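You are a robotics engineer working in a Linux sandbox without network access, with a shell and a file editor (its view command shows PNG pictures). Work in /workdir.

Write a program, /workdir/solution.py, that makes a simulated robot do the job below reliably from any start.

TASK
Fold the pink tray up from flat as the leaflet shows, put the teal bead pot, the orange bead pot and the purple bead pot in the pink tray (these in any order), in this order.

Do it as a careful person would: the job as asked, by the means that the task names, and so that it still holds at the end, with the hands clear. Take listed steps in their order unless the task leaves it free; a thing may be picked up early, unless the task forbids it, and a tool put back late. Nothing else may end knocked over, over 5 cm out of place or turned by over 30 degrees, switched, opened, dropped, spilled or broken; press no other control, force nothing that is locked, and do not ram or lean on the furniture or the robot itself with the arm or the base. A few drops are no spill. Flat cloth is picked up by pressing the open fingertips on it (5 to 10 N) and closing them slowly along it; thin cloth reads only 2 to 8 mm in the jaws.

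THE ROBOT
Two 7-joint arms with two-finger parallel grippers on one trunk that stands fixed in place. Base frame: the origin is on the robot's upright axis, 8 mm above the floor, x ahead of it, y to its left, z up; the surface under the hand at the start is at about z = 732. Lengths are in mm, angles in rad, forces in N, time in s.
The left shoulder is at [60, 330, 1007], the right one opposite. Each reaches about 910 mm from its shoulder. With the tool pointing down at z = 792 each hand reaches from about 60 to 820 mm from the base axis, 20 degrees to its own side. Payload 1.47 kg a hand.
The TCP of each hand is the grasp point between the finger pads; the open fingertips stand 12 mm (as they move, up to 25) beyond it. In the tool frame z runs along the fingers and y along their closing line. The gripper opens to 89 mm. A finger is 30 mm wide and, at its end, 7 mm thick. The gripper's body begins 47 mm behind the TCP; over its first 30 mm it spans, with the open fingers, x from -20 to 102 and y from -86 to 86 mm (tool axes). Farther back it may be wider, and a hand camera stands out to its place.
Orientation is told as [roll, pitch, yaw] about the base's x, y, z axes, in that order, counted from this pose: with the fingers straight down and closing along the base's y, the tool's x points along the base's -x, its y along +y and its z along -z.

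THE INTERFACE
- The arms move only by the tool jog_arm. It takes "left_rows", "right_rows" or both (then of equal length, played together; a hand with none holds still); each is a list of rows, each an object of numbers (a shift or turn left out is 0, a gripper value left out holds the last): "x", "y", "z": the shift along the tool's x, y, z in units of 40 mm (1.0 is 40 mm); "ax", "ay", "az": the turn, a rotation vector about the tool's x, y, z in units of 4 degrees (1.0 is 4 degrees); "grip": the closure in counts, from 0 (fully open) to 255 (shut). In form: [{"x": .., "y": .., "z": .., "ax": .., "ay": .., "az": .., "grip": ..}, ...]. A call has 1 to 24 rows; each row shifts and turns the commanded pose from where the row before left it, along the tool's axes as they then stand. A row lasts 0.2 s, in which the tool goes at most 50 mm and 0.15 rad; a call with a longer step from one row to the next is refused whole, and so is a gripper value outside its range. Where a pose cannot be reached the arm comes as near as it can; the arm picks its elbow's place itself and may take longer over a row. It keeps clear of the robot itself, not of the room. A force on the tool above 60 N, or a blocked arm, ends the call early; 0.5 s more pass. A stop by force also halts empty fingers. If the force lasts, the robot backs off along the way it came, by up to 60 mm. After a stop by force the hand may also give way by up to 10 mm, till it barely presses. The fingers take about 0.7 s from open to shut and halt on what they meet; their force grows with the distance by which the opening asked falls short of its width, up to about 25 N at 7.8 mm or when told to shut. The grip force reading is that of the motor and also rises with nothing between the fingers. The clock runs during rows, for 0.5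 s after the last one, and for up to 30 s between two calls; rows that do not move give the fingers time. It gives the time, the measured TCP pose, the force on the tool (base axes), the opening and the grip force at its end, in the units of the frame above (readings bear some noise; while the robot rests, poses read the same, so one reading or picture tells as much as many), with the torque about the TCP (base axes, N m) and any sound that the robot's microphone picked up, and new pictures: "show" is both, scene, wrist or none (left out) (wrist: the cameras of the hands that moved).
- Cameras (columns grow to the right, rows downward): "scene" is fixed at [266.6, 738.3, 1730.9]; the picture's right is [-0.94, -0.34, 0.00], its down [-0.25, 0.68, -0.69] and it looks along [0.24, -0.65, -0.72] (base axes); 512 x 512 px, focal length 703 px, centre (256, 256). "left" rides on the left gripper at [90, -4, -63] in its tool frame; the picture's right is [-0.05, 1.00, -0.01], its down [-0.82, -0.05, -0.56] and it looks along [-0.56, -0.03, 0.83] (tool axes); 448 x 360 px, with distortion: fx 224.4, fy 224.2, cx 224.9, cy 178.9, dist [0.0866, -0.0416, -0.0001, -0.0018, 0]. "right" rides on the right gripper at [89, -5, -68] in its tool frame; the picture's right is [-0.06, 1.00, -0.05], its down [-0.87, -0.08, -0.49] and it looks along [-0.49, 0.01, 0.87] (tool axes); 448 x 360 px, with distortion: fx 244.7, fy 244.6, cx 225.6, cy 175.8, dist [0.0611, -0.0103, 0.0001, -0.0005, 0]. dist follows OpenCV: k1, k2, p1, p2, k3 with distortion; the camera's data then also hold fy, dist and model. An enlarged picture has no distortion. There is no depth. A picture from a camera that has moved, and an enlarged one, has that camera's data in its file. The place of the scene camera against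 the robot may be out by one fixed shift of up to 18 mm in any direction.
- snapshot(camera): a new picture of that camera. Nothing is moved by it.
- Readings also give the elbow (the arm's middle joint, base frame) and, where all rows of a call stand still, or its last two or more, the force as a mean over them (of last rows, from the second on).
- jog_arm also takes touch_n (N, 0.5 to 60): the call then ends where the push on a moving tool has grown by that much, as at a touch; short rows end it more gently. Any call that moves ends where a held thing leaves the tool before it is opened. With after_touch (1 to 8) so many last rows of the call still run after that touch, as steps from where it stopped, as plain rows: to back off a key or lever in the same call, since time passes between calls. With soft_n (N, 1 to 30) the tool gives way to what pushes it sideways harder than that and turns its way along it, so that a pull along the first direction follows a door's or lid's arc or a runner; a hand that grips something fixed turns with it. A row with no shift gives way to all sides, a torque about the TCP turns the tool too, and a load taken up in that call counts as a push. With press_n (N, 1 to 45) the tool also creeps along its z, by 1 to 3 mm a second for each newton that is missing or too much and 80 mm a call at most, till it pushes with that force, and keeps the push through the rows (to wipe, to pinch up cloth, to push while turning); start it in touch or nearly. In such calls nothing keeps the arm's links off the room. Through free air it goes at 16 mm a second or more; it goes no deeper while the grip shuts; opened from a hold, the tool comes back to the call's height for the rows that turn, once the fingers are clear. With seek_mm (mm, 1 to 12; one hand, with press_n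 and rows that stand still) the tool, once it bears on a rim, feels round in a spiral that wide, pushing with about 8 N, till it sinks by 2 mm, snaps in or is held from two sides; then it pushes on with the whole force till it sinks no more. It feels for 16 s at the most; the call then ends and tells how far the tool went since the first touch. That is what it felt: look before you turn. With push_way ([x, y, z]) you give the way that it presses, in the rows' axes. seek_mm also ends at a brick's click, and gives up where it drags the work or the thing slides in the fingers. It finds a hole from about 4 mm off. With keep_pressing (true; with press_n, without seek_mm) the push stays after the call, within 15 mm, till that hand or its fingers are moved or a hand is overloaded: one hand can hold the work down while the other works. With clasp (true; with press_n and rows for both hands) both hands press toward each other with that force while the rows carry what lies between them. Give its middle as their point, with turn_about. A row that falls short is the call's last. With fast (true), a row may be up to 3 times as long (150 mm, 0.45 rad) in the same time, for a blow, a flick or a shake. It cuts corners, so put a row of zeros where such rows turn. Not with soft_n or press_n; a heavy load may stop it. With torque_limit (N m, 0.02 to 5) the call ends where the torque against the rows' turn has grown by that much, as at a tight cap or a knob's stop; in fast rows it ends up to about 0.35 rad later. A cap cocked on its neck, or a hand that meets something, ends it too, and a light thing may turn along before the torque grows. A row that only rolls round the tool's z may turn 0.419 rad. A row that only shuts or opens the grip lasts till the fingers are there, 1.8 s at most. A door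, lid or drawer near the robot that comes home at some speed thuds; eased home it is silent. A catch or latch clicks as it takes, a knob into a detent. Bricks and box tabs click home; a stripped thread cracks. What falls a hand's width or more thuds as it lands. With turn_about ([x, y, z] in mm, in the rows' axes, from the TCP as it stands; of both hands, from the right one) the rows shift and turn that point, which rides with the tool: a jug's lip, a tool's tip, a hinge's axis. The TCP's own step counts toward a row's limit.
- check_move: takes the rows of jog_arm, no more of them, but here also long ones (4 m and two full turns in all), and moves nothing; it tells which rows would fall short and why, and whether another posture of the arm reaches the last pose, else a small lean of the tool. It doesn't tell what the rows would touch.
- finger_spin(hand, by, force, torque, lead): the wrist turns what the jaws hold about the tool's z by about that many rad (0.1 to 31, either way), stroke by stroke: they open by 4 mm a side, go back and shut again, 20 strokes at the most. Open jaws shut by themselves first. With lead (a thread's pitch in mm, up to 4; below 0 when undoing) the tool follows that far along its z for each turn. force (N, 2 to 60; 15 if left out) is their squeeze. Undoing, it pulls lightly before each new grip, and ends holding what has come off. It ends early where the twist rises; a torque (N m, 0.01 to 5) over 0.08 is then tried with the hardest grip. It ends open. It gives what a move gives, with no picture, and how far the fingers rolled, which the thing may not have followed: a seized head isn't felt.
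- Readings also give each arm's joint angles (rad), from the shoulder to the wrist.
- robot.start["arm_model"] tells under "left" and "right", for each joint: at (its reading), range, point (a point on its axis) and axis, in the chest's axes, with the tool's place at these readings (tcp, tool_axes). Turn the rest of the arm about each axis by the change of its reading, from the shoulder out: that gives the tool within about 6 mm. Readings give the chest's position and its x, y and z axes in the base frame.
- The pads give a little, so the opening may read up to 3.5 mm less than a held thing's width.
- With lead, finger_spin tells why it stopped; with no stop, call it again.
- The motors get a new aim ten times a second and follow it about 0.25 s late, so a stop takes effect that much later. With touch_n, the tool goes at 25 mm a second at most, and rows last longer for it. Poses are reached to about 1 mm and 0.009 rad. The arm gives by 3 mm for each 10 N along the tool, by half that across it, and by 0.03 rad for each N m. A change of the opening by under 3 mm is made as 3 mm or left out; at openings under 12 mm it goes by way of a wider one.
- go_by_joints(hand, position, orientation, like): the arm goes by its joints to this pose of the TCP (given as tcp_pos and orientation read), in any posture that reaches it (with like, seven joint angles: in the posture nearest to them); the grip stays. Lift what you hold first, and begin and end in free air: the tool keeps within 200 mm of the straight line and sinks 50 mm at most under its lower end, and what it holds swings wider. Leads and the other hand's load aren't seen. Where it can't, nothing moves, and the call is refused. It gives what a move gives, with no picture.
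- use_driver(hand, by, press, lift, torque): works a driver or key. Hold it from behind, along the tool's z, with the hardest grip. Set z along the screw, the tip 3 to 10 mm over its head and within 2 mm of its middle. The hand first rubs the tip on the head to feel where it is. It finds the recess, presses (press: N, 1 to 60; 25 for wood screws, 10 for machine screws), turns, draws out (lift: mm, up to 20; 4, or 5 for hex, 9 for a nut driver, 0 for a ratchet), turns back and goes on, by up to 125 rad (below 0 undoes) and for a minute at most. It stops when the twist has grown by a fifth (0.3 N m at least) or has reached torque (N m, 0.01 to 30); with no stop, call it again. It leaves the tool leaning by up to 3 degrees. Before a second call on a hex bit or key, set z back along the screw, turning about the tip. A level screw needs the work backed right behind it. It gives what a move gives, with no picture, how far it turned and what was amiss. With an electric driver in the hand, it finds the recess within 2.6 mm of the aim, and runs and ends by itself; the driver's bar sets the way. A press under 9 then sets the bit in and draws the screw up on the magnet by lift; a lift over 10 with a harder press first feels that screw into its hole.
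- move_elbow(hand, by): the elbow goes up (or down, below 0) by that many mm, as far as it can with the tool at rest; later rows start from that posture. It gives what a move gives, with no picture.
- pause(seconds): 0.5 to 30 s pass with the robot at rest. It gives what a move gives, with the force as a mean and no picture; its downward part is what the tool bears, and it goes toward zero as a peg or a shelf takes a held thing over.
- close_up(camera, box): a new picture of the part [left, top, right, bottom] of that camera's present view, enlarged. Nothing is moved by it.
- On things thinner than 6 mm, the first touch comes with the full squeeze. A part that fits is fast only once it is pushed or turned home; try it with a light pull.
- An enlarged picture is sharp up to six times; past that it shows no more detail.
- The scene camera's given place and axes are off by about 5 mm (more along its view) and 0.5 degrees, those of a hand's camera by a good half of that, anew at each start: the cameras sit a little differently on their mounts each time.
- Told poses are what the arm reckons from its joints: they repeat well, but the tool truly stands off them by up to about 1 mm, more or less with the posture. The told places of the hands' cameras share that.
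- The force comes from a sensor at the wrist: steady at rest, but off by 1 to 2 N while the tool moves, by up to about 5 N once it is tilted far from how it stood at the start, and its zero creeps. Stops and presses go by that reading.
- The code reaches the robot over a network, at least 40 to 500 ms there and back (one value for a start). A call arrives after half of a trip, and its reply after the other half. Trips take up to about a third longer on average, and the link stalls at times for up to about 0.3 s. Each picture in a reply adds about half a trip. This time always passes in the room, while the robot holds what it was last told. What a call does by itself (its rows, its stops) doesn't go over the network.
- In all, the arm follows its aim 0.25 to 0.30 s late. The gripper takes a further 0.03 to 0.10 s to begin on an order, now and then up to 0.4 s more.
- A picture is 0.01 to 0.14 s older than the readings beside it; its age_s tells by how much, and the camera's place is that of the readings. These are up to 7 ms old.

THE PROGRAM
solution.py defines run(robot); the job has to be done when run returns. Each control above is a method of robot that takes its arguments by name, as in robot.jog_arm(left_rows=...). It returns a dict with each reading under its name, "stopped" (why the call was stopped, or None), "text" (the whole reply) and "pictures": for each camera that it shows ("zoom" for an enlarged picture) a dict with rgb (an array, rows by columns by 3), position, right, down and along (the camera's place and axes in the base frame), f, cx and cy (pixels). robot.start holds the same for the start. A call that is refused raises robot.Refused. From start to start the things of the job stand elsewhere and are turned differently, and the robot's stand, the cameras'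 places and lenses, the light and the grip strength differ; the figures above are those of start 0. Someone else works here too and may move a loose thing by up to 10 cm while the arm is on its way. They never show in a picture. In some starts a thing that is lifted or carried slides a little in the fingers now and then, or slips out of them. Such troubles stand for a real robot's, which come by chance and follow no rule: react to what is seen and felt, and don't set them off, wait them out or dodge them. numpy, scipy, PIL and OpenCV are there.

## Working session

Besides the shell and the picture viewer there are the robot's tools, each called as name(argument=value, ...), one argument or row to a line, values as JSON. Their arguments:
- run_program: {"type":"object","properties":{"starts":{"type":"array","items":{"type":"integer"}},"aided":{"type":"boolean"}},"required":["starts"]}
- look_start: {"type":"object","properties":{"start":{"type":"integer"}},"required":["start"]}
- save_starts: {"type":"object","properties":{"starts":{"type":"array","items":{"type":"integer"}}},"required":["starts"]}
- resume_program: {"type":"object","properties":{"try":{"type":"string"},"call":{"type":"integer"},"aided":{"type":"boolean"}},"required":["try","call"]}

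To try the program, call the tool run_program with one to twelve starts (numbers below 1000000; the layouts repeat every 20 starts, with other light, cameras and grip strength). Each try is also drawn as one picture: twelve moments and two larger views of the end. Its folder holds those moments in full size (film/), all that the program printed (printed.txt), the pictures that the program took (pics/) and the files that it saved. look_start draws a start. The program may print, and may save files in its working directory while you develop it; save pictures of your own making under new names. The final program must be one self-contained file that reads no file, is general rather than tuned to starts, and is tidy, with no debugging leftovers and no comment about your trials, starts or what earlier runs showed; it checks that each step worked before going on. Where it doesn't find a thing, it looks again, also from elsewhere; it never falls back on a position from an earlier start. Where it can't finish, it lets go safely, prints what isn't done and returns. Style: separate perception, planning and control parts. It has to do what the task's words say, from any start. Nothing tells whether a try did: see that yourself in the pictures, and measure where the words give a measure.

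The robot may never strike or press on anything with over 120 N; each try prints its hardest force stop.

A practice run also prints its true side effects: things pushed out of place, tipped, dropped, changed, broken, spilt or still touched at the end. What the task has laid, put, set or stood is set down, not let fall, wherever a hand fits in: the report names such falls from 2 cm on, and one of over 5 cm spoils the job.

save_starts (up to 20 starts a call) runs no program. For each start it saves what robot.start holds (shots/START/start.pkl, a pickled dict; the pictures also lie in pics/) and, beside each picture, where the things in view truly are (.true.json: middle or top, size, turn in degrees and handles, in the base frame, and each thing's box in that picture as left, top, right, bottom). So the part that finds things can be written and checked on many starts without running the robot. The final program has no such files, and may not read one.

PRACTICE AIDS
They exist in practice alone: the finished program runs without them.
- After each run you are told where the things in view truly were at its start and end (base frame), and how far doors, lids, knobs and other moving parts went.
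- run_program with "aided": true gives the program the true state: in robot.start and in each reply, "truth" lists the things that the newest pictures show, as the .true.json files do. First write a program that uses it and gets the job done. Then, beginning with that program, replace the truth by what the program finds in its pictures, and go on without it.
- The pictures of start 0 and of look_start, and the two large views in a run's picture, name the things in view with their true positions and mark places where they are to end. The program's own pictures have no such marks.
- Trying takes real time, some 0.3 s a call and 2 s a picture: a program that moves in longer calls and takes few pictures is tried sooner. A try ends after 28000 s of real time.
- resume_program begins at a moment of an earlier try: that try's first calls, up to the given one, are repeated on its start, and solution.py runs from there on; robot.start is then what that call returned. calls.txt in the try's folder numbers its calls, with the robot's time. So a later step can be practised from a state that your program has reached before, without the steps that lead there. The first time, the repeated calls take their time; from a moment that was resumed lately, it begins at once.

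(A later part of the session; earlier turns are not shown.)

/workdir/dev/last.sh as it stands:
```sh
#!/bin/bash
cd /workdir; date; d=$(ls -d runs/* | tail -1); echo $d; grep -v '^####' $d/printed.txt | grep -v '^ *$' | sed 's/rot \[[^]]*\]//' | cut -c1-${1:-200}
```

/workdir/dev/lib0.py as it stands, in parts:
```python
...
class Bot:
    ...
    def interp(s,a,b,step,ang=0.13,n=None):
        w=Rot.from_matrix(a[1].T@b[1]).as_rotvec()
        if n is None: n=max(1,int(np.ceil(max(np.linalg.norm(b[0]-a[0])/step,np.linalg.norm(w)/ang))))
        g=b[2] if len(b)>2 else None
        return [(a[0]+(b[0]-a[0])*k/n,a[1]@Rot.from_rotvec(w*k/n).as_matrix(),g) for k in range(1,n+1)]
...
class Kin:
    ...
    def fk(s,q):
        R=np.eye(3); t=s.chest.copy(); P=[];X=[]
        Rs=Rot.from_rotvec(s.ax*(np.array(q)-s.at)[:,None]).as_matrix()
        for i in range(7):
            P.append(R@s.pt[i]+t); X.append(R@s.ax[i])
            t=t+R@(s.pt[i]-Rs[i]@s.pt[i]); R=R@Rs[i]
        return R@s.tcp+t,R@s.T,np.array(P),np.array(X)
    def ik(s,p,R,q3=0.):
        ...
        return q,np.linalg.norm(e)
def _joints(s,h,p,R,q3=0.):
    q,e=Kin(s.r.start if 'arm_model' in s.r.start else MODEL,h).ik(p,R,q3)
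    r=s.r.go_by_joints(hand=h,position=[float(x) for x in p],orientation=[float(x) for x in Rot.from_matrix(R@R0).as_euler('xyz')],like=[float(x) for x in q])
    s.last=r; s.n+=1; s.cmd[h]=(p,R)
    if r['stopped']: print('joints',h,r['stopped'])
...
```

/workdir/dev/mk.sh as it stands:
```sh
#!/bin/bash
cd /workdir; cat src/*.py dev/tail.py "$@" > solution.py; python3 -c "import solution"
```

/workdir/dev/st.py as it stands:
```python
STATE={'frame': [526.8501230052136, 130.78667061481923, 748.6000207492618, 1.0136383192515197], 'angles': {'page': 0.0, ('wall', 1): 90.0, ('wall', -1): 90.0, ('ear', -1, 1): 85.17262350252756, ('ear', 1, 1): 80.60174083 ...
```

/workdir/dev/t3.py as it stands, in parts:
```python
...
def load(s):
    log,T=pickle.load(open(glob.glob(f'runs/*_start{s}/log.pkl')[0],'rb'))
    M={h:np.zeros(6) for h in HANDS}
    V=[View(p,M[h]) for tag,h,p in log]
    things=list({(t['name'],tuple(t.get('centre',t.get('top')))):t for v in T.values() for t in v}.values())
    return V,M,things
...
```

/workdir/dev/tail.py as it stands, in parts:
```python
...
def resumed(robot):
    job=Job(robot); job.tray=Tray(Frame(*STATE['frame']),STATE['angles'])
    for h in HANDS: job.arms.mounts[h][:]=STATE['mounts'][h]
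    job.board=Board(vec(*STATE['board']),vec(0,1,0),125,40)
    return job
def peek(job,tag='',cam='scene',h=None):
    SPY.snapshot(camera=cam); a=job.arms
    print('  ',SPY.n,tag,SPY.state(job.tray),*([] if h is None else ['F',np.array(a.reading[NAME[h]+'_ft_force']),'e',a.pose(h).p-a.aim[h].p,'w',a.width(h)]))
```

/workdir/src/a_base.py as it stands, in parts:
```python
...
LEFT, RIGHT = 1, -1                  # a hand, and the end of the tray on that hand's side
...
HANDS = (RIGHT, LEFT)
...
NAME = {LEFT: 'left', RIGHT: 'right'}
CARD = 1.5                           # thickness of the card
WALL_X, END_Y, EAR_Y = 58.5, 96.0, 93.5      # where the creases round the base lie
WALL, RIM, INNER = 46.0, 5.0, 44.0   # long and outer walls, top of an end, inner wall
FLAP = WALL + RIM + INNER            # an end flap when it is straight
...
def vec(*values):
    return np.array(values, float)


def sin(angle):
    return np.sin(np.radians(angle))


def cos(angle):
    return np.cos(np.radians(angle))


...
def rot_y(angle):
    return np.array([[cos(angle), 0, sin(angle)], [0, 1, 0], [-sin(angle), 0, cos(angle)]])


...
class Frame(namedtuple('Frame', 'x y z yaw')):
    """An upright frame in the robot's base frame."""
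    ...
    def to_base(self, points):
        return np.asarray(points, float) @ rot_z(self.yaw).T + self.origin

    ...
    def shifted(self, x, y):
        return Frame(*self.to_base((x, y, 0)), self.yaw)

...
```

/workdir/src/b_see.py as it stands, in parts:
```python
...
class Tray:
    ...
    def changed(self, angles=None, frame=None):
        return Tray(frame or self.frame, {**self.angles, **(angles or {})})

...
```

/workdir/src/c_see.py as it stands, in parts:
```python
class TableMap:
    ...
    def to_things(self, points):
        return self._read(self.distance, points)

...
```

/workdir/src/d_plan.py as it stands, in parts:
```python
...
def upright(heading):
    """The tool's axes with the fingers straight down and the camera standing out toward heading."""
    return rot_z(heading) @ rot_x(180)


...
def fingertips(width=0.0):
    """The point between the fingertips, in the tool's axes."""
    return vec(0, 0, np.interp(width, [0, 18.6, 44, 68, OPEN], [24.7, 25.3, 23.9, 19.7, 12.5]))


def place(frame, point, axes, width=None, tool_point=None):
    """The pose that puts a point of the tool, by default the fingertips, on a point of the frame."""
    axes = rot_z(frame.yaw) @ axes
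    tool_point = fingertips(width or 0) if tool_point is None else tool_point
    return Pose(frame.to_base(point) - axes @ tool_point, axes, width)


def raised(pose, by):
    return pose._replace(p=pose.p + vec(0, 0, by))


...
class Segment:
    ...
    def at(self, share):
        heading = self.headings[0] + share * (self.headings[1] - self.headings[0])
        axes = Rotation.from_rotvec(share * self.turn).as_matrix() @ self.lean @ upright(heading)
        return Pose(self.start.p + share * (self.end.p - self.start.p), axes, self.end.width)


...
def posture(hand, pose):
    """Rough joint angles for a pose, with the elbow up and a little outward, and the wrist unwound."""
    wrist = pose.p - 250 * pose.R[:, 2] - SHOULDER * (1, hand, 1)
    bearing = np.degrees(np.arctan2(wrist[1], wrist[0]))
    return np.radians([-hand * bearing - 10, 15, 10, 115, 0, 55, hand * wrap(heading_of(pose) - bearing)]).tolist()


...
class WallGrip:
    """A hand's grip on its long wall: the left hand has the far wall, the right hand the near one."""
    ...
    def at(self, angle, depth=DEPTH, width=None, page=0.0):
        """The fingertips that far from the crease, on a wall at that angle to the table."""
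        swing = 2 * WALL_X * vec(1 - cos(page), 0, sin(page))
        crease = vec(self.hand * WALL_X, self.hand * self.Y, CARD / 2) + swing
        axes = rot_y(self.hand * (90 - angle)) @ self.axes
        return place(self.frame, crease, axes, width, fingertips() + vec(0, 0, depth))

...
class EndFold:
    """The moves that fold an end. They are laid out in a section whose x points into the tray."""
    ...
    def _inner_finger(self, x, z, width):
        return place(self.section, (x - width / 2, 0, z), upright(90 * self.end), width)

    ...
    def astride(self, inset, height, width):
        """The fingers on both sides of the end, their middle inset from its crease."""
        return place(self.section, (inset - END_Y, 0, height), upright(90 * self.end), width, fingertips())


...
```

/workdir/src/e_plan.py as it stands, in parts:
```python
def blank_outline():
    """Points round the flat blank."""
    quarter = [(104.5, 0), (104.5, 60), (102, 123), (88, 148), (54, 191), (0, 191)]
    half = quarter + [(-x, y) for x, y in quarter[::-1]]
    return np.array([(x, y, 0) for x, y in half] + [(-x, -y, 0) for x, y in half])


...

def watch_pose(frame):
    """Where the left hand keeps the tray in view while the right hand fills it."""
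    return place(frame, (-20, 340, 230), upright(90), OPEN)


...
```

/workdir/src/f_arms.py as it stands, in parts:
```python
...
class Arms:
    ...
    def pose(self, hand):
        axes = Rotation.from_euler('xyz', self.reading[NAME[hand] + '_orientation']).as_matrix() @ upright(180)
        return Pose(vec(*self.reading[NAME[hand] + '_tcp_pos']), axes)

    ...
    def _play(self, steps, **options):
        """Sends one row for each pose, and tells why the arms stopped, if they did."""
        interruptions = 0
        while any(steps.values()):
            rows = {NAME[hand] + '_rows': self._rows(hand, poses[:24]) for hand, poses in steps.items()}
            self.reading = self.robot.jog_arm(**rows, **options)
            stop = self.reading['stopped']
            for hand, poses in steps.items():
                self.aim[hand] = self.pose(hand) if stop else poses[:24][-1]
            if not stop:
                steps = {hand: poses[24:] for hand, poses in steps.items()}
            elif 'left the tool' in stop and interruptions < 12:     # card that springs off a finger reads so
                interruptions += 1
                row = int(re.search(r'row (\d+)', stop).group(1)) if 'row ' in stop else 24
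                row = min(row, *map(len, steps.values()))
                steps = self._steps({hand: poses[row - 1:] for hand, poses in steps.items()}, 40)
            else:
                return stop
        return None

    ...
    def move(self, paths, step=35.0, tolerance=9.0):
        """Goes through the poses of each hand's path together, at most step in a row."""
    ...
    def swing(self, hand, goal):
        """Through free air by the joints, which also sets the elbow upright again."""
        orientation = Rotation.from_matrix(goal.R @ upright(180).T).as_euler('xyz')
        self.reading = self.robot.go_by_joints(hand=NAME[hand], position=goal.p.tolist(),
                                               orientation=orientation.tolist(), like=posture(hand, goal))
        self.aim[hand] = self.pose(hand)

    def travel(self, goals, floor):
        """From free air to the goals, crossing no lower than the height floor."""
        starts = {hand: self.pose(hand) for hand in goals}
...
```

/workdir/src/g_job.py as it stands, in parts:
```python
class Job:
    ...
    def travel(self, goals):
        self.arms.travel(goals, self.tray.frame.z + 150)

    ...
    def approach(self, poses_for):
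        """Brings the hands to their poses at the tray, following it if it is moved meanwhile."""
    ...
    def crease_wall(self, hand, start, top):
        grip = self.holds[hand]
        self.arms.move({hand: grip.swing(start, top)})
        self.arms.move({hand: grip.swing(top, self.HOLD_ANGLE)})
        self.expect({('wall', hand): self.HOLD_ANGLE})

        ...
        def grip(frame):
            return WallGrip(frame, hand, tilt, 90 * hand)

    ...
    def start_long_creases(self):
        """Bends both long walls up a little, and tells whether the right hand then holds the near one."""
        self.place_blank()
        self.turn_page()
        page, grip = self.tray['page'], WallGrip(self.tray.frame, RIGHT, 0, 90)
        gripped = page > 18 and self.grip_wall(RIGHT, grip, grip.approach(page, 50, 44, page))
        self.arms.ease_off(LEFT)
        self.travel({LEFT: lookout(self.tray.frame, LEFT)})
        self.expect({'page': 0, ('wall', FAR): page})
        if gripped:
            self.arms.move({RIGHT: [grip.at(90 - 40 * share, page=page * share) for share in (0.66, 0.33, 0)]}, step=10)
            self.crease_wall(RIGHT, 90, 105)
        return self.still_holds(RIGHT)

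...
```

View /workdir/dev/m.png

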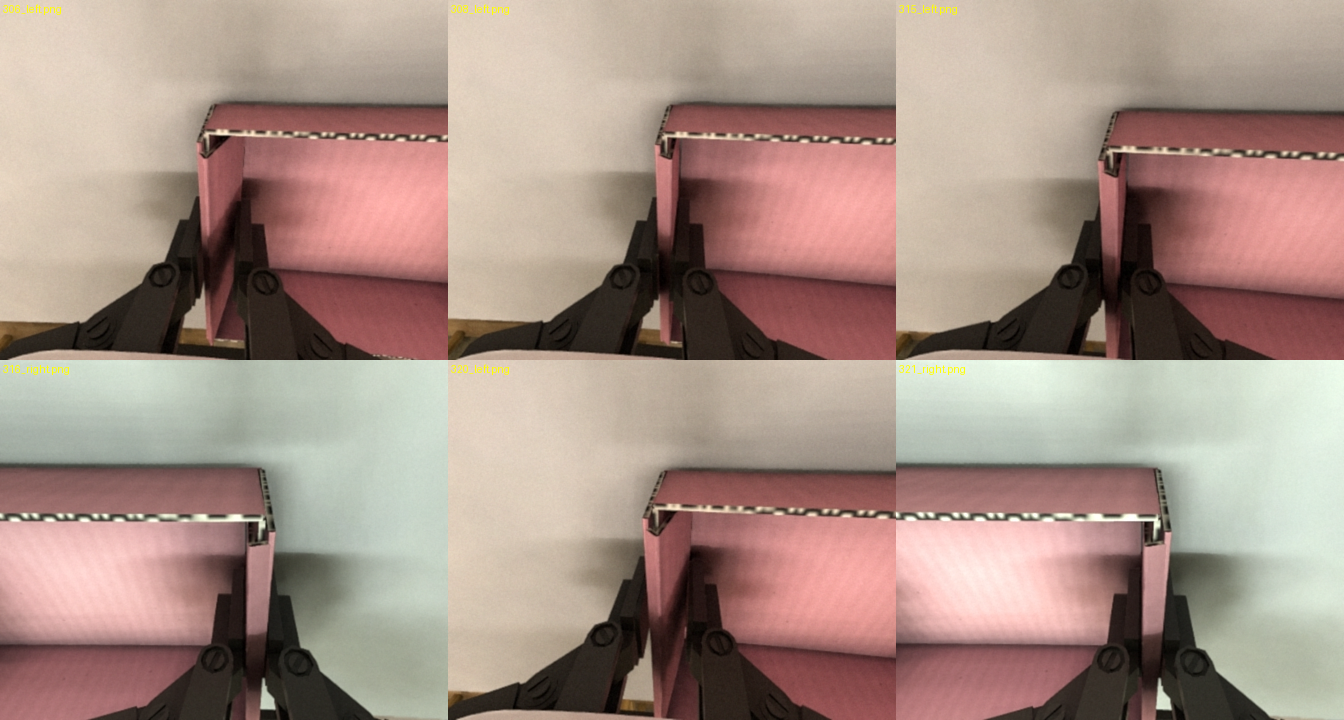

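```bash
cd /workdir && cat > dev/ed.py <<'E'
class Ed:
    def __init__(s,n):
        import glob; s.p=glob.glob(f'/workdir/src/{n}_*.py')[0]; s.s=open(s.p).read()
    def rep(s,a,b):
        assert s.s.count(a)==1,(s.s.count(a),a); s.s=s.s.replace(a,b); open(s.p,'w').write(s.s); return s
    def between(s,a,b,new):
        assert s.s.count(a)==1,(s.s.count(a),a); i=s.s.index(a); j=s.s.index(b,i) if b else len(s.s); s.s=s.s[:i]+new+s.s[j:]; open(s.p,'w').write(s.s); return s
E
python3 - <<'E'
import sys; sys.path.insert(0,'/workdir/dev'); from ed import Ed
d=Ed('d')
d.between("    def _inner_finger(","    def astride(",'''    def _inner_finger(self, x, z, width, lean=0.0, depth=0.0):
        """The pad of the finger nearer the tray's middle at a point of the section."""
        pad = fingertips(width) + vec(0, self.end * width / 2, -depth)
        return place(self.section, (x, 0, z), rot_y(-lean) @ upright(90 * self.end), width, pad)

    def push_upright(self, rest):
        """Shut fingers come down outside the flap and carry its tip up from the angle of rest."""
        def under_tip(angle, standoff=0.0):
            depth = min(8 + 0.3 * angle, FLAP * sin(angle) - 3)
            x = -END_Y - FLAP * cos(angle) - 3 - 0.15 * depth - standoff
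            return self._inner_finger(x, FLAP * sin(angle), 0, np.interp(angle, (30, 80), (20, 0)), depth)

        outside = under_tip(rest, 20)
        return [raised(outside, 55), outside] + [under_tip(angle) for angle in np.linspace(rest, 90, 8)]

    def bend_rim(self):
        """Pushes right beside the two top creases; from farther out, only the softer one would bend."""
        steps = [(-3, 13, 0), (1, 11.5, 0), (4, 9.5, 0), (6.5, 7, 0), (6.5, 7, 20), (6.5, 7, 20), (8, 4, 20),
                 (9.5, 1, 20), (10, -3.5, 20), (10, -3.5, 20), (10, 2, 20)]
        return [self._inner_finger(x - END_Y, z + WALL + CARD / 2, width) for x, z, width in steps]

    def roll(self):
        """One finger rolls the inner wall down over the ears while the other backs the outer wall."""
        path = []
        for angle in (165, 180, 195, 210, 220, 230, 240, 250, 260):
            distance = np.interp(angle, (180, 250), (31, 35))
            x = RIM - distance * cos(angle) - CARD / 2 * sin(angle)
            z = WALL + distance * sin(angle) + CARD / 2 * (1 - cos(angle))
            path.append(self._inner_finger(x - END_Y, z, x + (8 if angle < 200 else 2)))
        return path

''')
d.rep('''points into the tray."""
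    STRADDLE = 40.0
''','''points into the tray."""
''')
g=Ed('g')
g.between("        path = fold.roll(","        self.arms.move({end: [fold.astride(5.7",'''        path = fold.push_upright(self.tray['outer', end])
        self.travel({end: path[0]})
        self.arms.move({end: path[1:]}, step=9)
        self.arms.move({end: fold.bend_rim() + fold.roll()}, step=4)
''')
g.rep("self.tray[ear] < 55","self.tray[ear] < 40")
E
cat > dev/x3.py <<'E'
def main(robot):
    job=resumed(robot); a=job.arms; end=LEFT
    st=SPY.state; SPY.state=lambda t:' '.join(x for x in st(t).split(' ') if 'R' not in x)
    fold = EndFold(job.tray.frame, end); path = fold.push_upright(job.tray['outer', end])
    job.travel({end: path[0]})
    for p in path[1:]: a.move({end:[p]},step=9); peek(job,'u','left',end)
    for p in fold.bend_rim(): a.move({end:[p]},step=4); peek(job,'b','left',end)
    for p in fold.roll(): a.move({end:[p]},step=4); peek(job,'r','left',end)
    a.move({end: [fold.astride(5.7, 12, 0)]}, step=2); peek(job,'sq1','left',end)
    a.grip(end, 18); peek(job,'op','left',end)
    a.move({end: [fold.astride(7, 4.5, 18)]}, step=3)
    a.move({end: [fold.astride(inset, 4.5, 0) for inset in (6, 5, 4, 4)]}); a.grip(end,0); peek(job,'sq2','left',end)
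    a.grip(end,18); peek(job,'op','left',end)
E
dev/mk.sh dev/st.py dev/x3.py
```

```text
(no output)
```

resume_program(
  try="048_start102",
  call=244,
  aided=true,
)

```text
start 102: the program ran to its end; ended at 477 s after 71 calls; force stops 0; side effects: gift tray left side is still touched; gift tray left inner is still touched; picture: runs/050_start102/film.png
truly, at the start (base frame, mm): pink tray middle [557.0, 156.0, 750.0], turned 160.0 degrees; bead pot middle [685.0, -247.0, 777.0], turned -78.0 degrees; pink tray inside top [556.0, 153.0, 751.0], turned 160.0 degrees; bead pot middle [595.0, -190.0, 777.0], turned -43.0 degrees; bead pot middle [525.0, -144.0, 777.0], turned -179.0 degrees; pink tray right back ear middle [418.0, 122.0, 750.0], turned to -0.0 degrees (shut 90.0, open 0.0); pink tray right outer wall middle [446.0, 197.0, 750.0], turned to 0.0 degrees (shut 90.0, open 0.0); pink tray right wall top middle [422.0, 206.0, 750.0], turned to -0.0 degrees (shut 90.0, open 0.0); pink tray right inner wall middle [398.0, 215.0, 750.0], turned to -0.0 degrees (shut 90.0, open 0.0); pink tray back wall middle [529.0, 80.0, 750.0], turned to -0.0 degrees (shut 90.0, open 0.0); pink tray right front ear middle [473.0, 272.0, 750.0], turned to -0.0 degrees (shut 90.0, open 0.0); pink tray front wall middle [585.0, 233.0, 750.0], turned to -0.0 degrees (shut 90.0, open 0.0); bottle of distilled water middle [519.0, -413.0, 844.0], turned 41.0 degrees; pink tray left back ear middle [641.0, 40.0, 750.0], turned to 0.0 degrees (shut 90.0, open 0.0); pot board middle [601.0, -194.0, 754.0], turned 66.0 degrees; pink tray left outer wall middle [669.0, 116.0, 750.0], turned to 0.0 degrees (shut 90.0, open 0.0)
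truly, at the end (base frame, mm): pink tray middle [527.0, 130.0, 750.0], turned 91.0 degrees; pink tray inside top [523.0, 130.0, 751.0], turned 91.0 degrees; bead pot middle [525.0, -144.0, 777.0], turned -179.0 degrees; pink tray right inner wall middle [526.0, 221.0, 773.0], turned to 93.9 degrees (shut 90.0, open 0.0); pink tray left inner wall middle [529.0, 39.0, 774.0], turned to 106.1 degrees (shut 90.0, open 0.0); pink tray left outer wall middle [529.0, 34.0, 773.0], turned to 89.9 degrees (shut 90.0, open 0.0); pink tray right outer wall middle [526.0, 226.0, 773.0], turned to 89.4 degrees (shut 90.0, open 0.0); pink tray right wall top middle [526.0, 224.0, 796.0], turned to 85.1 degrees (shut 90.0, open 0.0); pink tray left wall top middle [529.0, 37.0, 796.0], turned to 74.3 degrees (shut 90.0, open 0.0); pink tray right front ear middle [561.0, 224.0, 773.0], turned to 89.5 degrees (shut 90.0, open 0.0); pink tray left front ear middle [564.0, 37.0, 773.0], turned to 89.6 degrees (shut 90.0, open 0.0); pink tray front wall middle [587.0, 131.0, 773.0], turned to 86.1 degrees (shut 90.0, open 0.0); pink tray back wall middle [468.0, 129.0, 773.0], turned to 87.2 degrees (shut 90.0, open 0.0); pot board middle [601.0, -194.0, 754.0], turned 66.0 degrees; gift tray leaflet middle [849.0, 180.0, 881.0], turned -90.0 degrees; bangle stand middle [679.0, 602.0, 863.0], turned -124.0 degrees
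truly, parts that move: pink tray right back ear turns from 90 (shut) to 0 (open) degrees: -0 at the start, -0 to 90.1 on the way, 89.5 at the end; pink tray right outer wall turns from 90 (shut) to 0 (open) degrees: 0 at the start, 0 to 90.6 on the way, 89.4 at the end; pink tray right wall top turns from 90 (shut) to 0 (open) degrees: -0 at the start, -0 to 104.4 on the way, 85.1 at the end; pink tray right inner wall turns from 90 (shut) to 0 (open) degrees: -0 at the start, -0 to 106.2 on the way, 93.9 at the end; pink tray back wall turns from 90 (shut) to 0 (open) degrees: -0 at the start, -0 to 90.4 on the way, 87.2 at the end; pink tray right front ear turns from 90 (shut) to 0 (open) degrees: -0 at the start, -0 to 90.2 on the way, 89.5 at the end; pink tray front wall turns from 90 (shut) to 0 (open) degrees: -0 at the start, -0 to 89.9 on the way, 86.1 at the end; pink tray left back ear turns from 90 (shut) to 0 (open) degrees: 0 at the start, 0 to 89.8 on the way, 89.6 at the end
```

```bash
cd /workdir && dev/last.sh 150 | sed 's/ e \[.*\] w/ w/'
```

```text
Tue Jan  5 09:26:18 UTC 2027
runs/050_start102
   5 u err[-0.1  0.8  0. ] efL77 enL80 oL11 wf90 wn90 F [0.6 0.6 0.2] w 0.0
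   7 u err[-1.1  3.8  0. ] efL77 enL80 oL12 wf89 wn90 F [0.5 5.8 1.3] w 0.0
   9 u err[-0.1  0.8  0. ] efL78 enL81 iL3 oL25 tL3 wf87 wn88 F [1.1 1.4 0.3] w 0.0
   11 u err[-0.1  0.8  0. ] efL82 enL83 iL3 oL35 tL3 wf87 wn88 F [1.3 1.2 0.3] w 0.0
   13 u err[-0.1  0.8  0. ] efL84 enL85 iL3 oL46 tL3 wf87 wn88 F [0.6 1.  0.4] w 0.0
   15 u err[-0.1  0.8  0. ] efL86 enL86 iL3 oL56 tL4 wf87 wn88 F [0.5 1.  0.4] w 0.0
   17 u err[-0.1  0.8  0. ] efL87 enL87 iL4 oL66 tL5 wf87 wn88 F [0.5 0.5 0.5] w 0.0
   19 u err[-0.1  0.8  0. ] efL88 enL88 iL5 oL77 tL6 wf87 wn88 F [0.3 0.6 0.7] w 0.0
   21 u err[-0.1  0.8  0. ] efL90 enL90 iL5 oL90 tL7 wf86 wn88 F [0.3 1.2 1.4] w 0.0
   23 b err[-0.1  0.8  0. ] efL90 enL90 iL10 oL91 tL14 wf86 wn88 F [0.2 2.5 0.6] w 0.0
   25 b err[-0.1  0.8  0. ] efL90 enL90 iL12 oL91 tL24 wf86 wn88 F [0.2 3.1 1.2] w 0.0
   27 b err[-0.1  0.8  0. ] efL90 enL90 iL11 oL91 tL33 wf86 wn88 F [0.6 2.7 1.1] w 0.0
   29 b err[-0.1  1.8  0. ] efL90 enL90 iL11 oL91 tL41 wf86 wn88 F [0.4 4.2 2.5] w 0.0
   31 b err[-0.1 -0.2  0. ] efL90 enL90 iL8 oL90 tL51 wf86 wn88 F [-0.1  0.1  3.1] w 19.9
   33 b err[-0.1  0.8  0. ] efL90 enL90 iL8 oL90 tL50 wf86 wn88 F [0.  0.  3.3] w 19.9
   35 b err[-0.1  0.8  0. ] efL90 enL90 iL9 oL90 tL60 wf86 wn88 F [0.4 0.8 3.5] w 19.9
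   37 b err[-0.1  0.8  0. ] efL90 enL90 iL8 oL90 tL75 wf86 wn88 F [0.5 0.9 3.8] w 19.9
   39 b err[-0.1  0.8  0. ] efL90 enL90 iL7 oL90 tL95 wf86 wn88 F [-0.5  0.9  4. ] w 19.9
   41 b err[-0.1  0.8  0. ] efL90 enL90 iL7 oL90 tL96 wf86 wn88 F [-0.3  0.6  3.9] w 19.9
   43 b err[-0.1  0.8  0. ] efL90 enL90 iL5 oL90 tL81 wf86 wn88 F [0.5 1.1 1.8] w 19.7
   45 r err[-0.1  0.8  0. ] efL90 enL90 iL4 oL90 tL74 wf86 wn88 F [0.5 0.5 0.5] w 42.7
   47 r err[-0.1  0.8  0. ] efL89 enL89 iL6 oL89 tL85 wf86 wn87 F [0.3 0.  0.9] w 42.7
   49 r err[-0.1  0.8  0. ] efL90 enL90 iL7 oL90 tL95 wf86 wn87 F [-0.2  0.2  1.3] w 42.7
   51 r err[-0.1  0.8  0. ] efL89 enL90 iL17 oL89 tL101 wf86 wn87 F [0.2 0.3 2.2] w 36.0
   53 r err[-0.1  0.8  0. ] efL90 enL90 iL22 oL91 tL104 wf86 wn87 F [0.7 0.  2.2] w 32.9
   55 r err[-0.1 -0.2  0. ] efL90 enL90 iL32 oL91 tL104 wf86 wn87 F [ 0.7 -0.5  2.6] w 29.3
   57 r err[-0.1  0.8  0. ] efL90 enL90 iL44 oL90 tL104 wf86 wn87 F [0.6 0.  3.1] w 23.3
   59 r err[-0.1  0.8  0. ] efL90 enL90 iL54 oL90 tL104 wf86 wn87 F [ 0.1 -0.3  3.3] w 18.5
   61 r err[-0.1 -0.2  0. ] efL89 enL90 iL69 oL89 tL95 wf86 wn87 F [-0.4 -1.3  5.3] w 15.1
   63 sq1 err[-1.1  1.8  0. ] efL90 enL90 iL106 oL90 tL74 wf86 wn87 F [0.  2.8 7. ] w 6.5
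   65 op err[-0.1  0.8  0. ] efL90 enL90 iL96 oL89 tL83 wf86 wn87 F [0.  0.1 0.4] w 18.5
   68 grip 1 6.5
   69 sq2 err[-0.1  1.8  0. ] efL90 enL90 iL96 oL90 tL85 wf86 wn87 F [0.9 2.8 0.5] w 6.5
   71 op err[-0.1  0.8  0. ] efL90 enL90 iL94 oL89 tL85 wf86 wn87 F [0.5 0.3 0.5] w 18.5
```

```bash
cd /workdir && python3 - <<'E'
import pickle,numpy as np,glob
np.set_printoptions(precision=2,suppress=True)
s=pickle.load(open(sorted(glob.glob('shots/*/start.pkl'))[0],'rb'))
m=s['arm_model']['left']
print(m.keys() if isinstance(m,dict) else type(m))
J=m['joints'] if 'joints' in m else None
for j in J: print(j['at'],j['range'],j['point'],j['axis'])
print(m['tcp'])
E
sed -n 79,103p dev/lib0.py; cat dev/t6.py | head -30; ls shots | tr '\n' ' '
```

```text
dict_keys(['at', 'range', 'point', 'axis', 'slides', 'tcp', 'tool_axes'])
class Kin:
    def __init__(s,start,h):
        m=start['arm_model'][h]; s.h=h
        s.at=np.array(m['at']); s.rng=np.array(m['range']); s.pt=np.array(m['point']); s.ax=np.array(m['axis']); s.ax/=np.linalg.norm(s.ax,axis=1)[:,None]
        s.tcp=np.array(m['tcp']); s.T=Rot.from_matrix(np.array(m['tool_axes']).T).as_matrix(); s.chest=np.array(start['chest position'])
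        s.sh=s.pt[0]+s.chest
    def fk(s,q):
        R=np.eye(3); t=s.chest.copy(); P=[];X=[]
        Rs=Rot.from_rotvec(s.ax*(np.array(q)-s.at)[:,None]).as_matrix()
        for i in range(7):
            P.append(R@s.pt[i]+t); X.append(R@s.ax[i])
            t=t+R@(s.pt[i]-Rs[i]@s.pt[i]); R=R@Rs[i]
        return R@s.tcp+t,R@s.T,np.array(P),np.array(X)
    def ik(s,p,R,q3=0.):
        az=np.arctan2(*(p-s.sh)[1::-1]); sg=1 if s.h=='right' else -1
        cam=np.arctan2(R[1,0],R[0,0])
        q=np.array([sg*az-q3,0.2,q3,2.1,0,0.9,-sg*((cam-az+np.pi)%(2*np.pi)-np.pi)])
        for it in range(100):
            pp,RR,P,X=s.fk(q)
            e=np.r_[(p-pp)/300,Rot.from_matrix(R@RR.T).as_rotvec()]
            if np.linalg.norm(e)<1e-4: break
            J=np.r_[np.cross(X,pp-P).T/300,X.T]; J[:,2]=0
            dq=J.T@np.linalg.solve(J@J.T+1e-3*np.eye(6),e)
            q+=dq*min(1,0.3/np.abs(dq).max())
        return q,np.linalg.norm(e)
__n=__name__; __name__='x'; exec(open('dev/t3.py').read())
import warnings; warnings.simplefilter('ignore')
ims=[]
for s in map(int,sys.argv[1:]):
    V,M,things=load(s); F=true_frame(things); V=V[:8]; ms=list(M.values())
    tr=fit_tray(Tray(F),V,mounts=ms); t0=time.time(); tm=TableMap(tr,V)
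    im=ortho(V,table_grid(*zip(tm.CORNER,tm.CORNER+tm.SIZE),F.z,tm.CELL))
    im[abs(tm.distance-1.5)<2]=(0,0,255); im[abs(tm.inset)<1.6]=(0,255,0)
    if 'plan_slide' in globals():
        W=choose_workplace(tm,tr.frame); dg,fr=plan_slide(tm,tr.frame,W); print(s,np.array(W),dg,[np.array(f)[[0,1,3]] for f in fr],'%.1f s'%(time.time()-t0))
        for f,col in zip([tr.frame]+fr,[(0,0,0)]+[(0,255,255)]*(len(fr)-1)+[(255,0,0)]):
            cv2.polylines(im,[((f.to_base(blank_outline())[:,:2]-tm.CORNER)/tm.CELL)[:,::-1].round().astype(np.int32)],True,col)
            for h in HANDS: cv2.circle(im,tuple(((notch_pose(f,h,dg,0).p[:2]-tm.CORNER)/tm.CELL)[::-1].round().astype(int).tolist()),3,col,-1)
    ims.append(im[::-1,::-1])
while len(ims)%5: ims.append(ims[0]*0)
cv2.imwrite('dev/m.png',np.vstack([np.hstack(ims[i:i+5]) for i in range(0,len(ims),5)]))
0 1 10 11 12 13 14 15 16 17 18 19 2 20 21 22 24 25 3 35 36 39 4 41 5 56 6 7 8 9 Traceback (most recent call last):
  File "<stdin>", line 7, in <module>
TypeError: 'NoneType' object is not iterable
```

```bash
cd /workdir && cat > dev/kin.py <<'E'
import pickle,glob,numpy as np
exec(''.join(open(f).read() for f in sorted(glob.glob('/workdir/src/*.py'))))
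Rot=Rotation
np.set_printoptions(precision=2,suppress=True,linewidth=200)
src=open('/workdir/dev/lib0.py').read(); exec(src[src.index('class Kin'):src.index('def _joints')])
S0=pickle.load(open('/workdir/shots/0/start.pkl','rb')); K={h:Kin(S0,NAME[h]) for h in HANDS}
E
python3 - <<'E'
exec(open('/workdir/dev/kin.py').read())
k=K[LEFT]; print(np.degrees(k.rng).T); print(np.linalg.norm(np.diff(np.vstack([k.pt,k.tcp]),axis=0),axis=1))
p,R,P,X=k.fk(np.zeros(7)); print(P,p)
for xc in (480,520,540,561):
  F=Frame(xc,139,742,0); g=WallGrip(F,LEFT,22,90); path=g.approach(30,60,30)
  for q in [raised(path[0],892-path[0].p[2])]+path+[g.at(100),g.at(136)]:
    j,e=k.ik(q.p,q.R,0.17); print(xc,q.p.round(),np.degrees(j).round(),'%.3f'%e)
E
```

```text
[[-175. -116. -175.   -3. -175.  -95. -175.]
 [ 175.  118.  175.  181.  175.  178.  175.]]
[  0.   292.99  52.42 351.16   0.   123.19 149.8 ]
[[  59.9   330.   1006.9 ]
 [  59.9   330.   1006.9 ]
 [  59.96  330.01 1299.89]
 [ 112.38  329.95 1299.92]
 [  34.92  329.99 1642.43]
 [  34.92  329.99 1642.43]
 [ -41.04  330.02 1739.42]] [ -41.02  330.02 1889.22]
480 [608. 237. 892.] [-6. 46. 10. 64. 16. 98. 97.] 0.000
480 [608. 237. 820.] [-6. 51. 10. 69. 16. 90. 94.] 0.000
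480 [587. 220. 784.] [-5. 49. 10. 78. 17. 82. 93.] 0.000
480 [561. 212. 782.] [-5. 44. 10. 87. 18. 78. 92.] 0.000
480 [531. 212. 787.] [  1.  16.  10. 133.  47.  24.  56.] 0.000
480 [506. 212. 774.] [  1.  14.  10. 144. 153.  29. -60.] 0.000
520 [648. 237. 892.] [ -4.  63.  10.  34.  16. 110. 100.] 0.000
520 [648. 237. 820.] [ -4.  64.  10.  45.  15. 100.  97.] 0.000
520 [627. 220. 784.] [-4. 59. 10. 60. 15. 89. 95.] 0.000
520 [601. 212. 782.] [-4. 52. 10. 73. 16. 84. 94.] 0.000
520 [571. 212. 787.] [ -0.  22.  10. 125.  41.  26.  60.] 0.000
520 [546. 212. 774.] [  1.  19.  10. 136. 150.  26. -58.] 0.000
540 [668. 237. 892.] [ -3.  73.  10.  17.  15. 117. 102.] 0.059
540 [668. 237. 820.] [ -2.  79.  10.  18.  14. 111. 100.] 0.031
540 [647. 220. 784.] [-3. 66. 10. 47. 15. 95. 97.] 0.000
540 [621. 212. 782.] [-3. 57. 10. 63. 16. 88. 95.] 0.000
540 [591. 212. 787.] [ -1.  25.  10. 121.  38.  27.  62.] 0.000
540 [566. 212. 774.] [  1.  22.  10. 132. 148.  24. -56.] 0.000
561 [689. 237. 892.] [ -3.  73.  10.  17.  15. 116. 102.] 0.122
561 [689. 237. 820.] [ -2.  79.  10.  17.  14. 111. 100.] 0.096
561 [668. 220. 784.] [ -1.  83.  10.  16.  14. 109. 100.] 0.022
561 [642. 212. 782.] [-3. 64. 10. 51. 15. 93. 97.] 0.000
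561 [612. 212. 787.] [ -1.  28.  10. 116.  36.  29.  64.] 0.000
561 [587. 212. 774.] [  1.  24.  10. 127. 146.  23. -54.] 0.000
```

```bash
cd /workdir && python3 - <<'E'
import sys; sys.path.insert(0,'/workdir/dev'); from ed import Ed
d=Ed('d')
d.rep("x = -END_Y - FLAP * cos(angle) - 3 - 0.15 * depth - standoff","x = -END_Y - (FLAP + 4) * cos(angle) - 3 - 0.15 * depth - standoff")
d.between("        steps = [(-3, 13, 0)","        return [self._inner_finger(x - END_Y, z + WALL","""        steps = [(-3, 13, 0), (1, 11.5, 0), (4, 9, 0), (5.5, 6, 0), (6, 6, 20), (6, 6, 20), (8, 3, 20), (9.5, 0, 20),
                 (10, 4, 20)]
""")
Ed('e').rep("def watch_pose(",'''def draw_back(table, frame):
    """A place in easier reach, which the tray can have once no finger needs the table in front of it."""
    for distance in np.arange(min(frame.x - 470, 60), 0, -10):
        nearer = frame.shifted(-distance, 0)
        if table.to_things(nearer.to_base(blank_outline())).min() > 8:
            return nearer
    return frame


def watch_pose(''')
g=Ed('g')
g.rep("""            self.crease_wall(RIGHT, 90, 105)
""","""            self.tray = self.tray.changed(frame=draw_back(self.table, self.tray.frame))
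            grip.frame = self.tray.frame
            self.arms.move({RIGHT: [grip.at(90)]}, step=8)
            self.crease_wall(RIGHT, 90, 105)
""")
f=Ed('f')
f.between("        self.reading = self.robot.go_by_joints(","        self.aim[hand] = self.pose(hand)","""        try:
            self.reading = self.robot.go_by_joints(hand=NAME[hand], position=goal.p.tolist(),
                                                   orientation=orientation.tolist(), like=posture(hand, goal))
        except self.robot.Refused:
            self.move({hand: [goal]})
""")
E
dev/mk.sh
```

```text
(no output)
```

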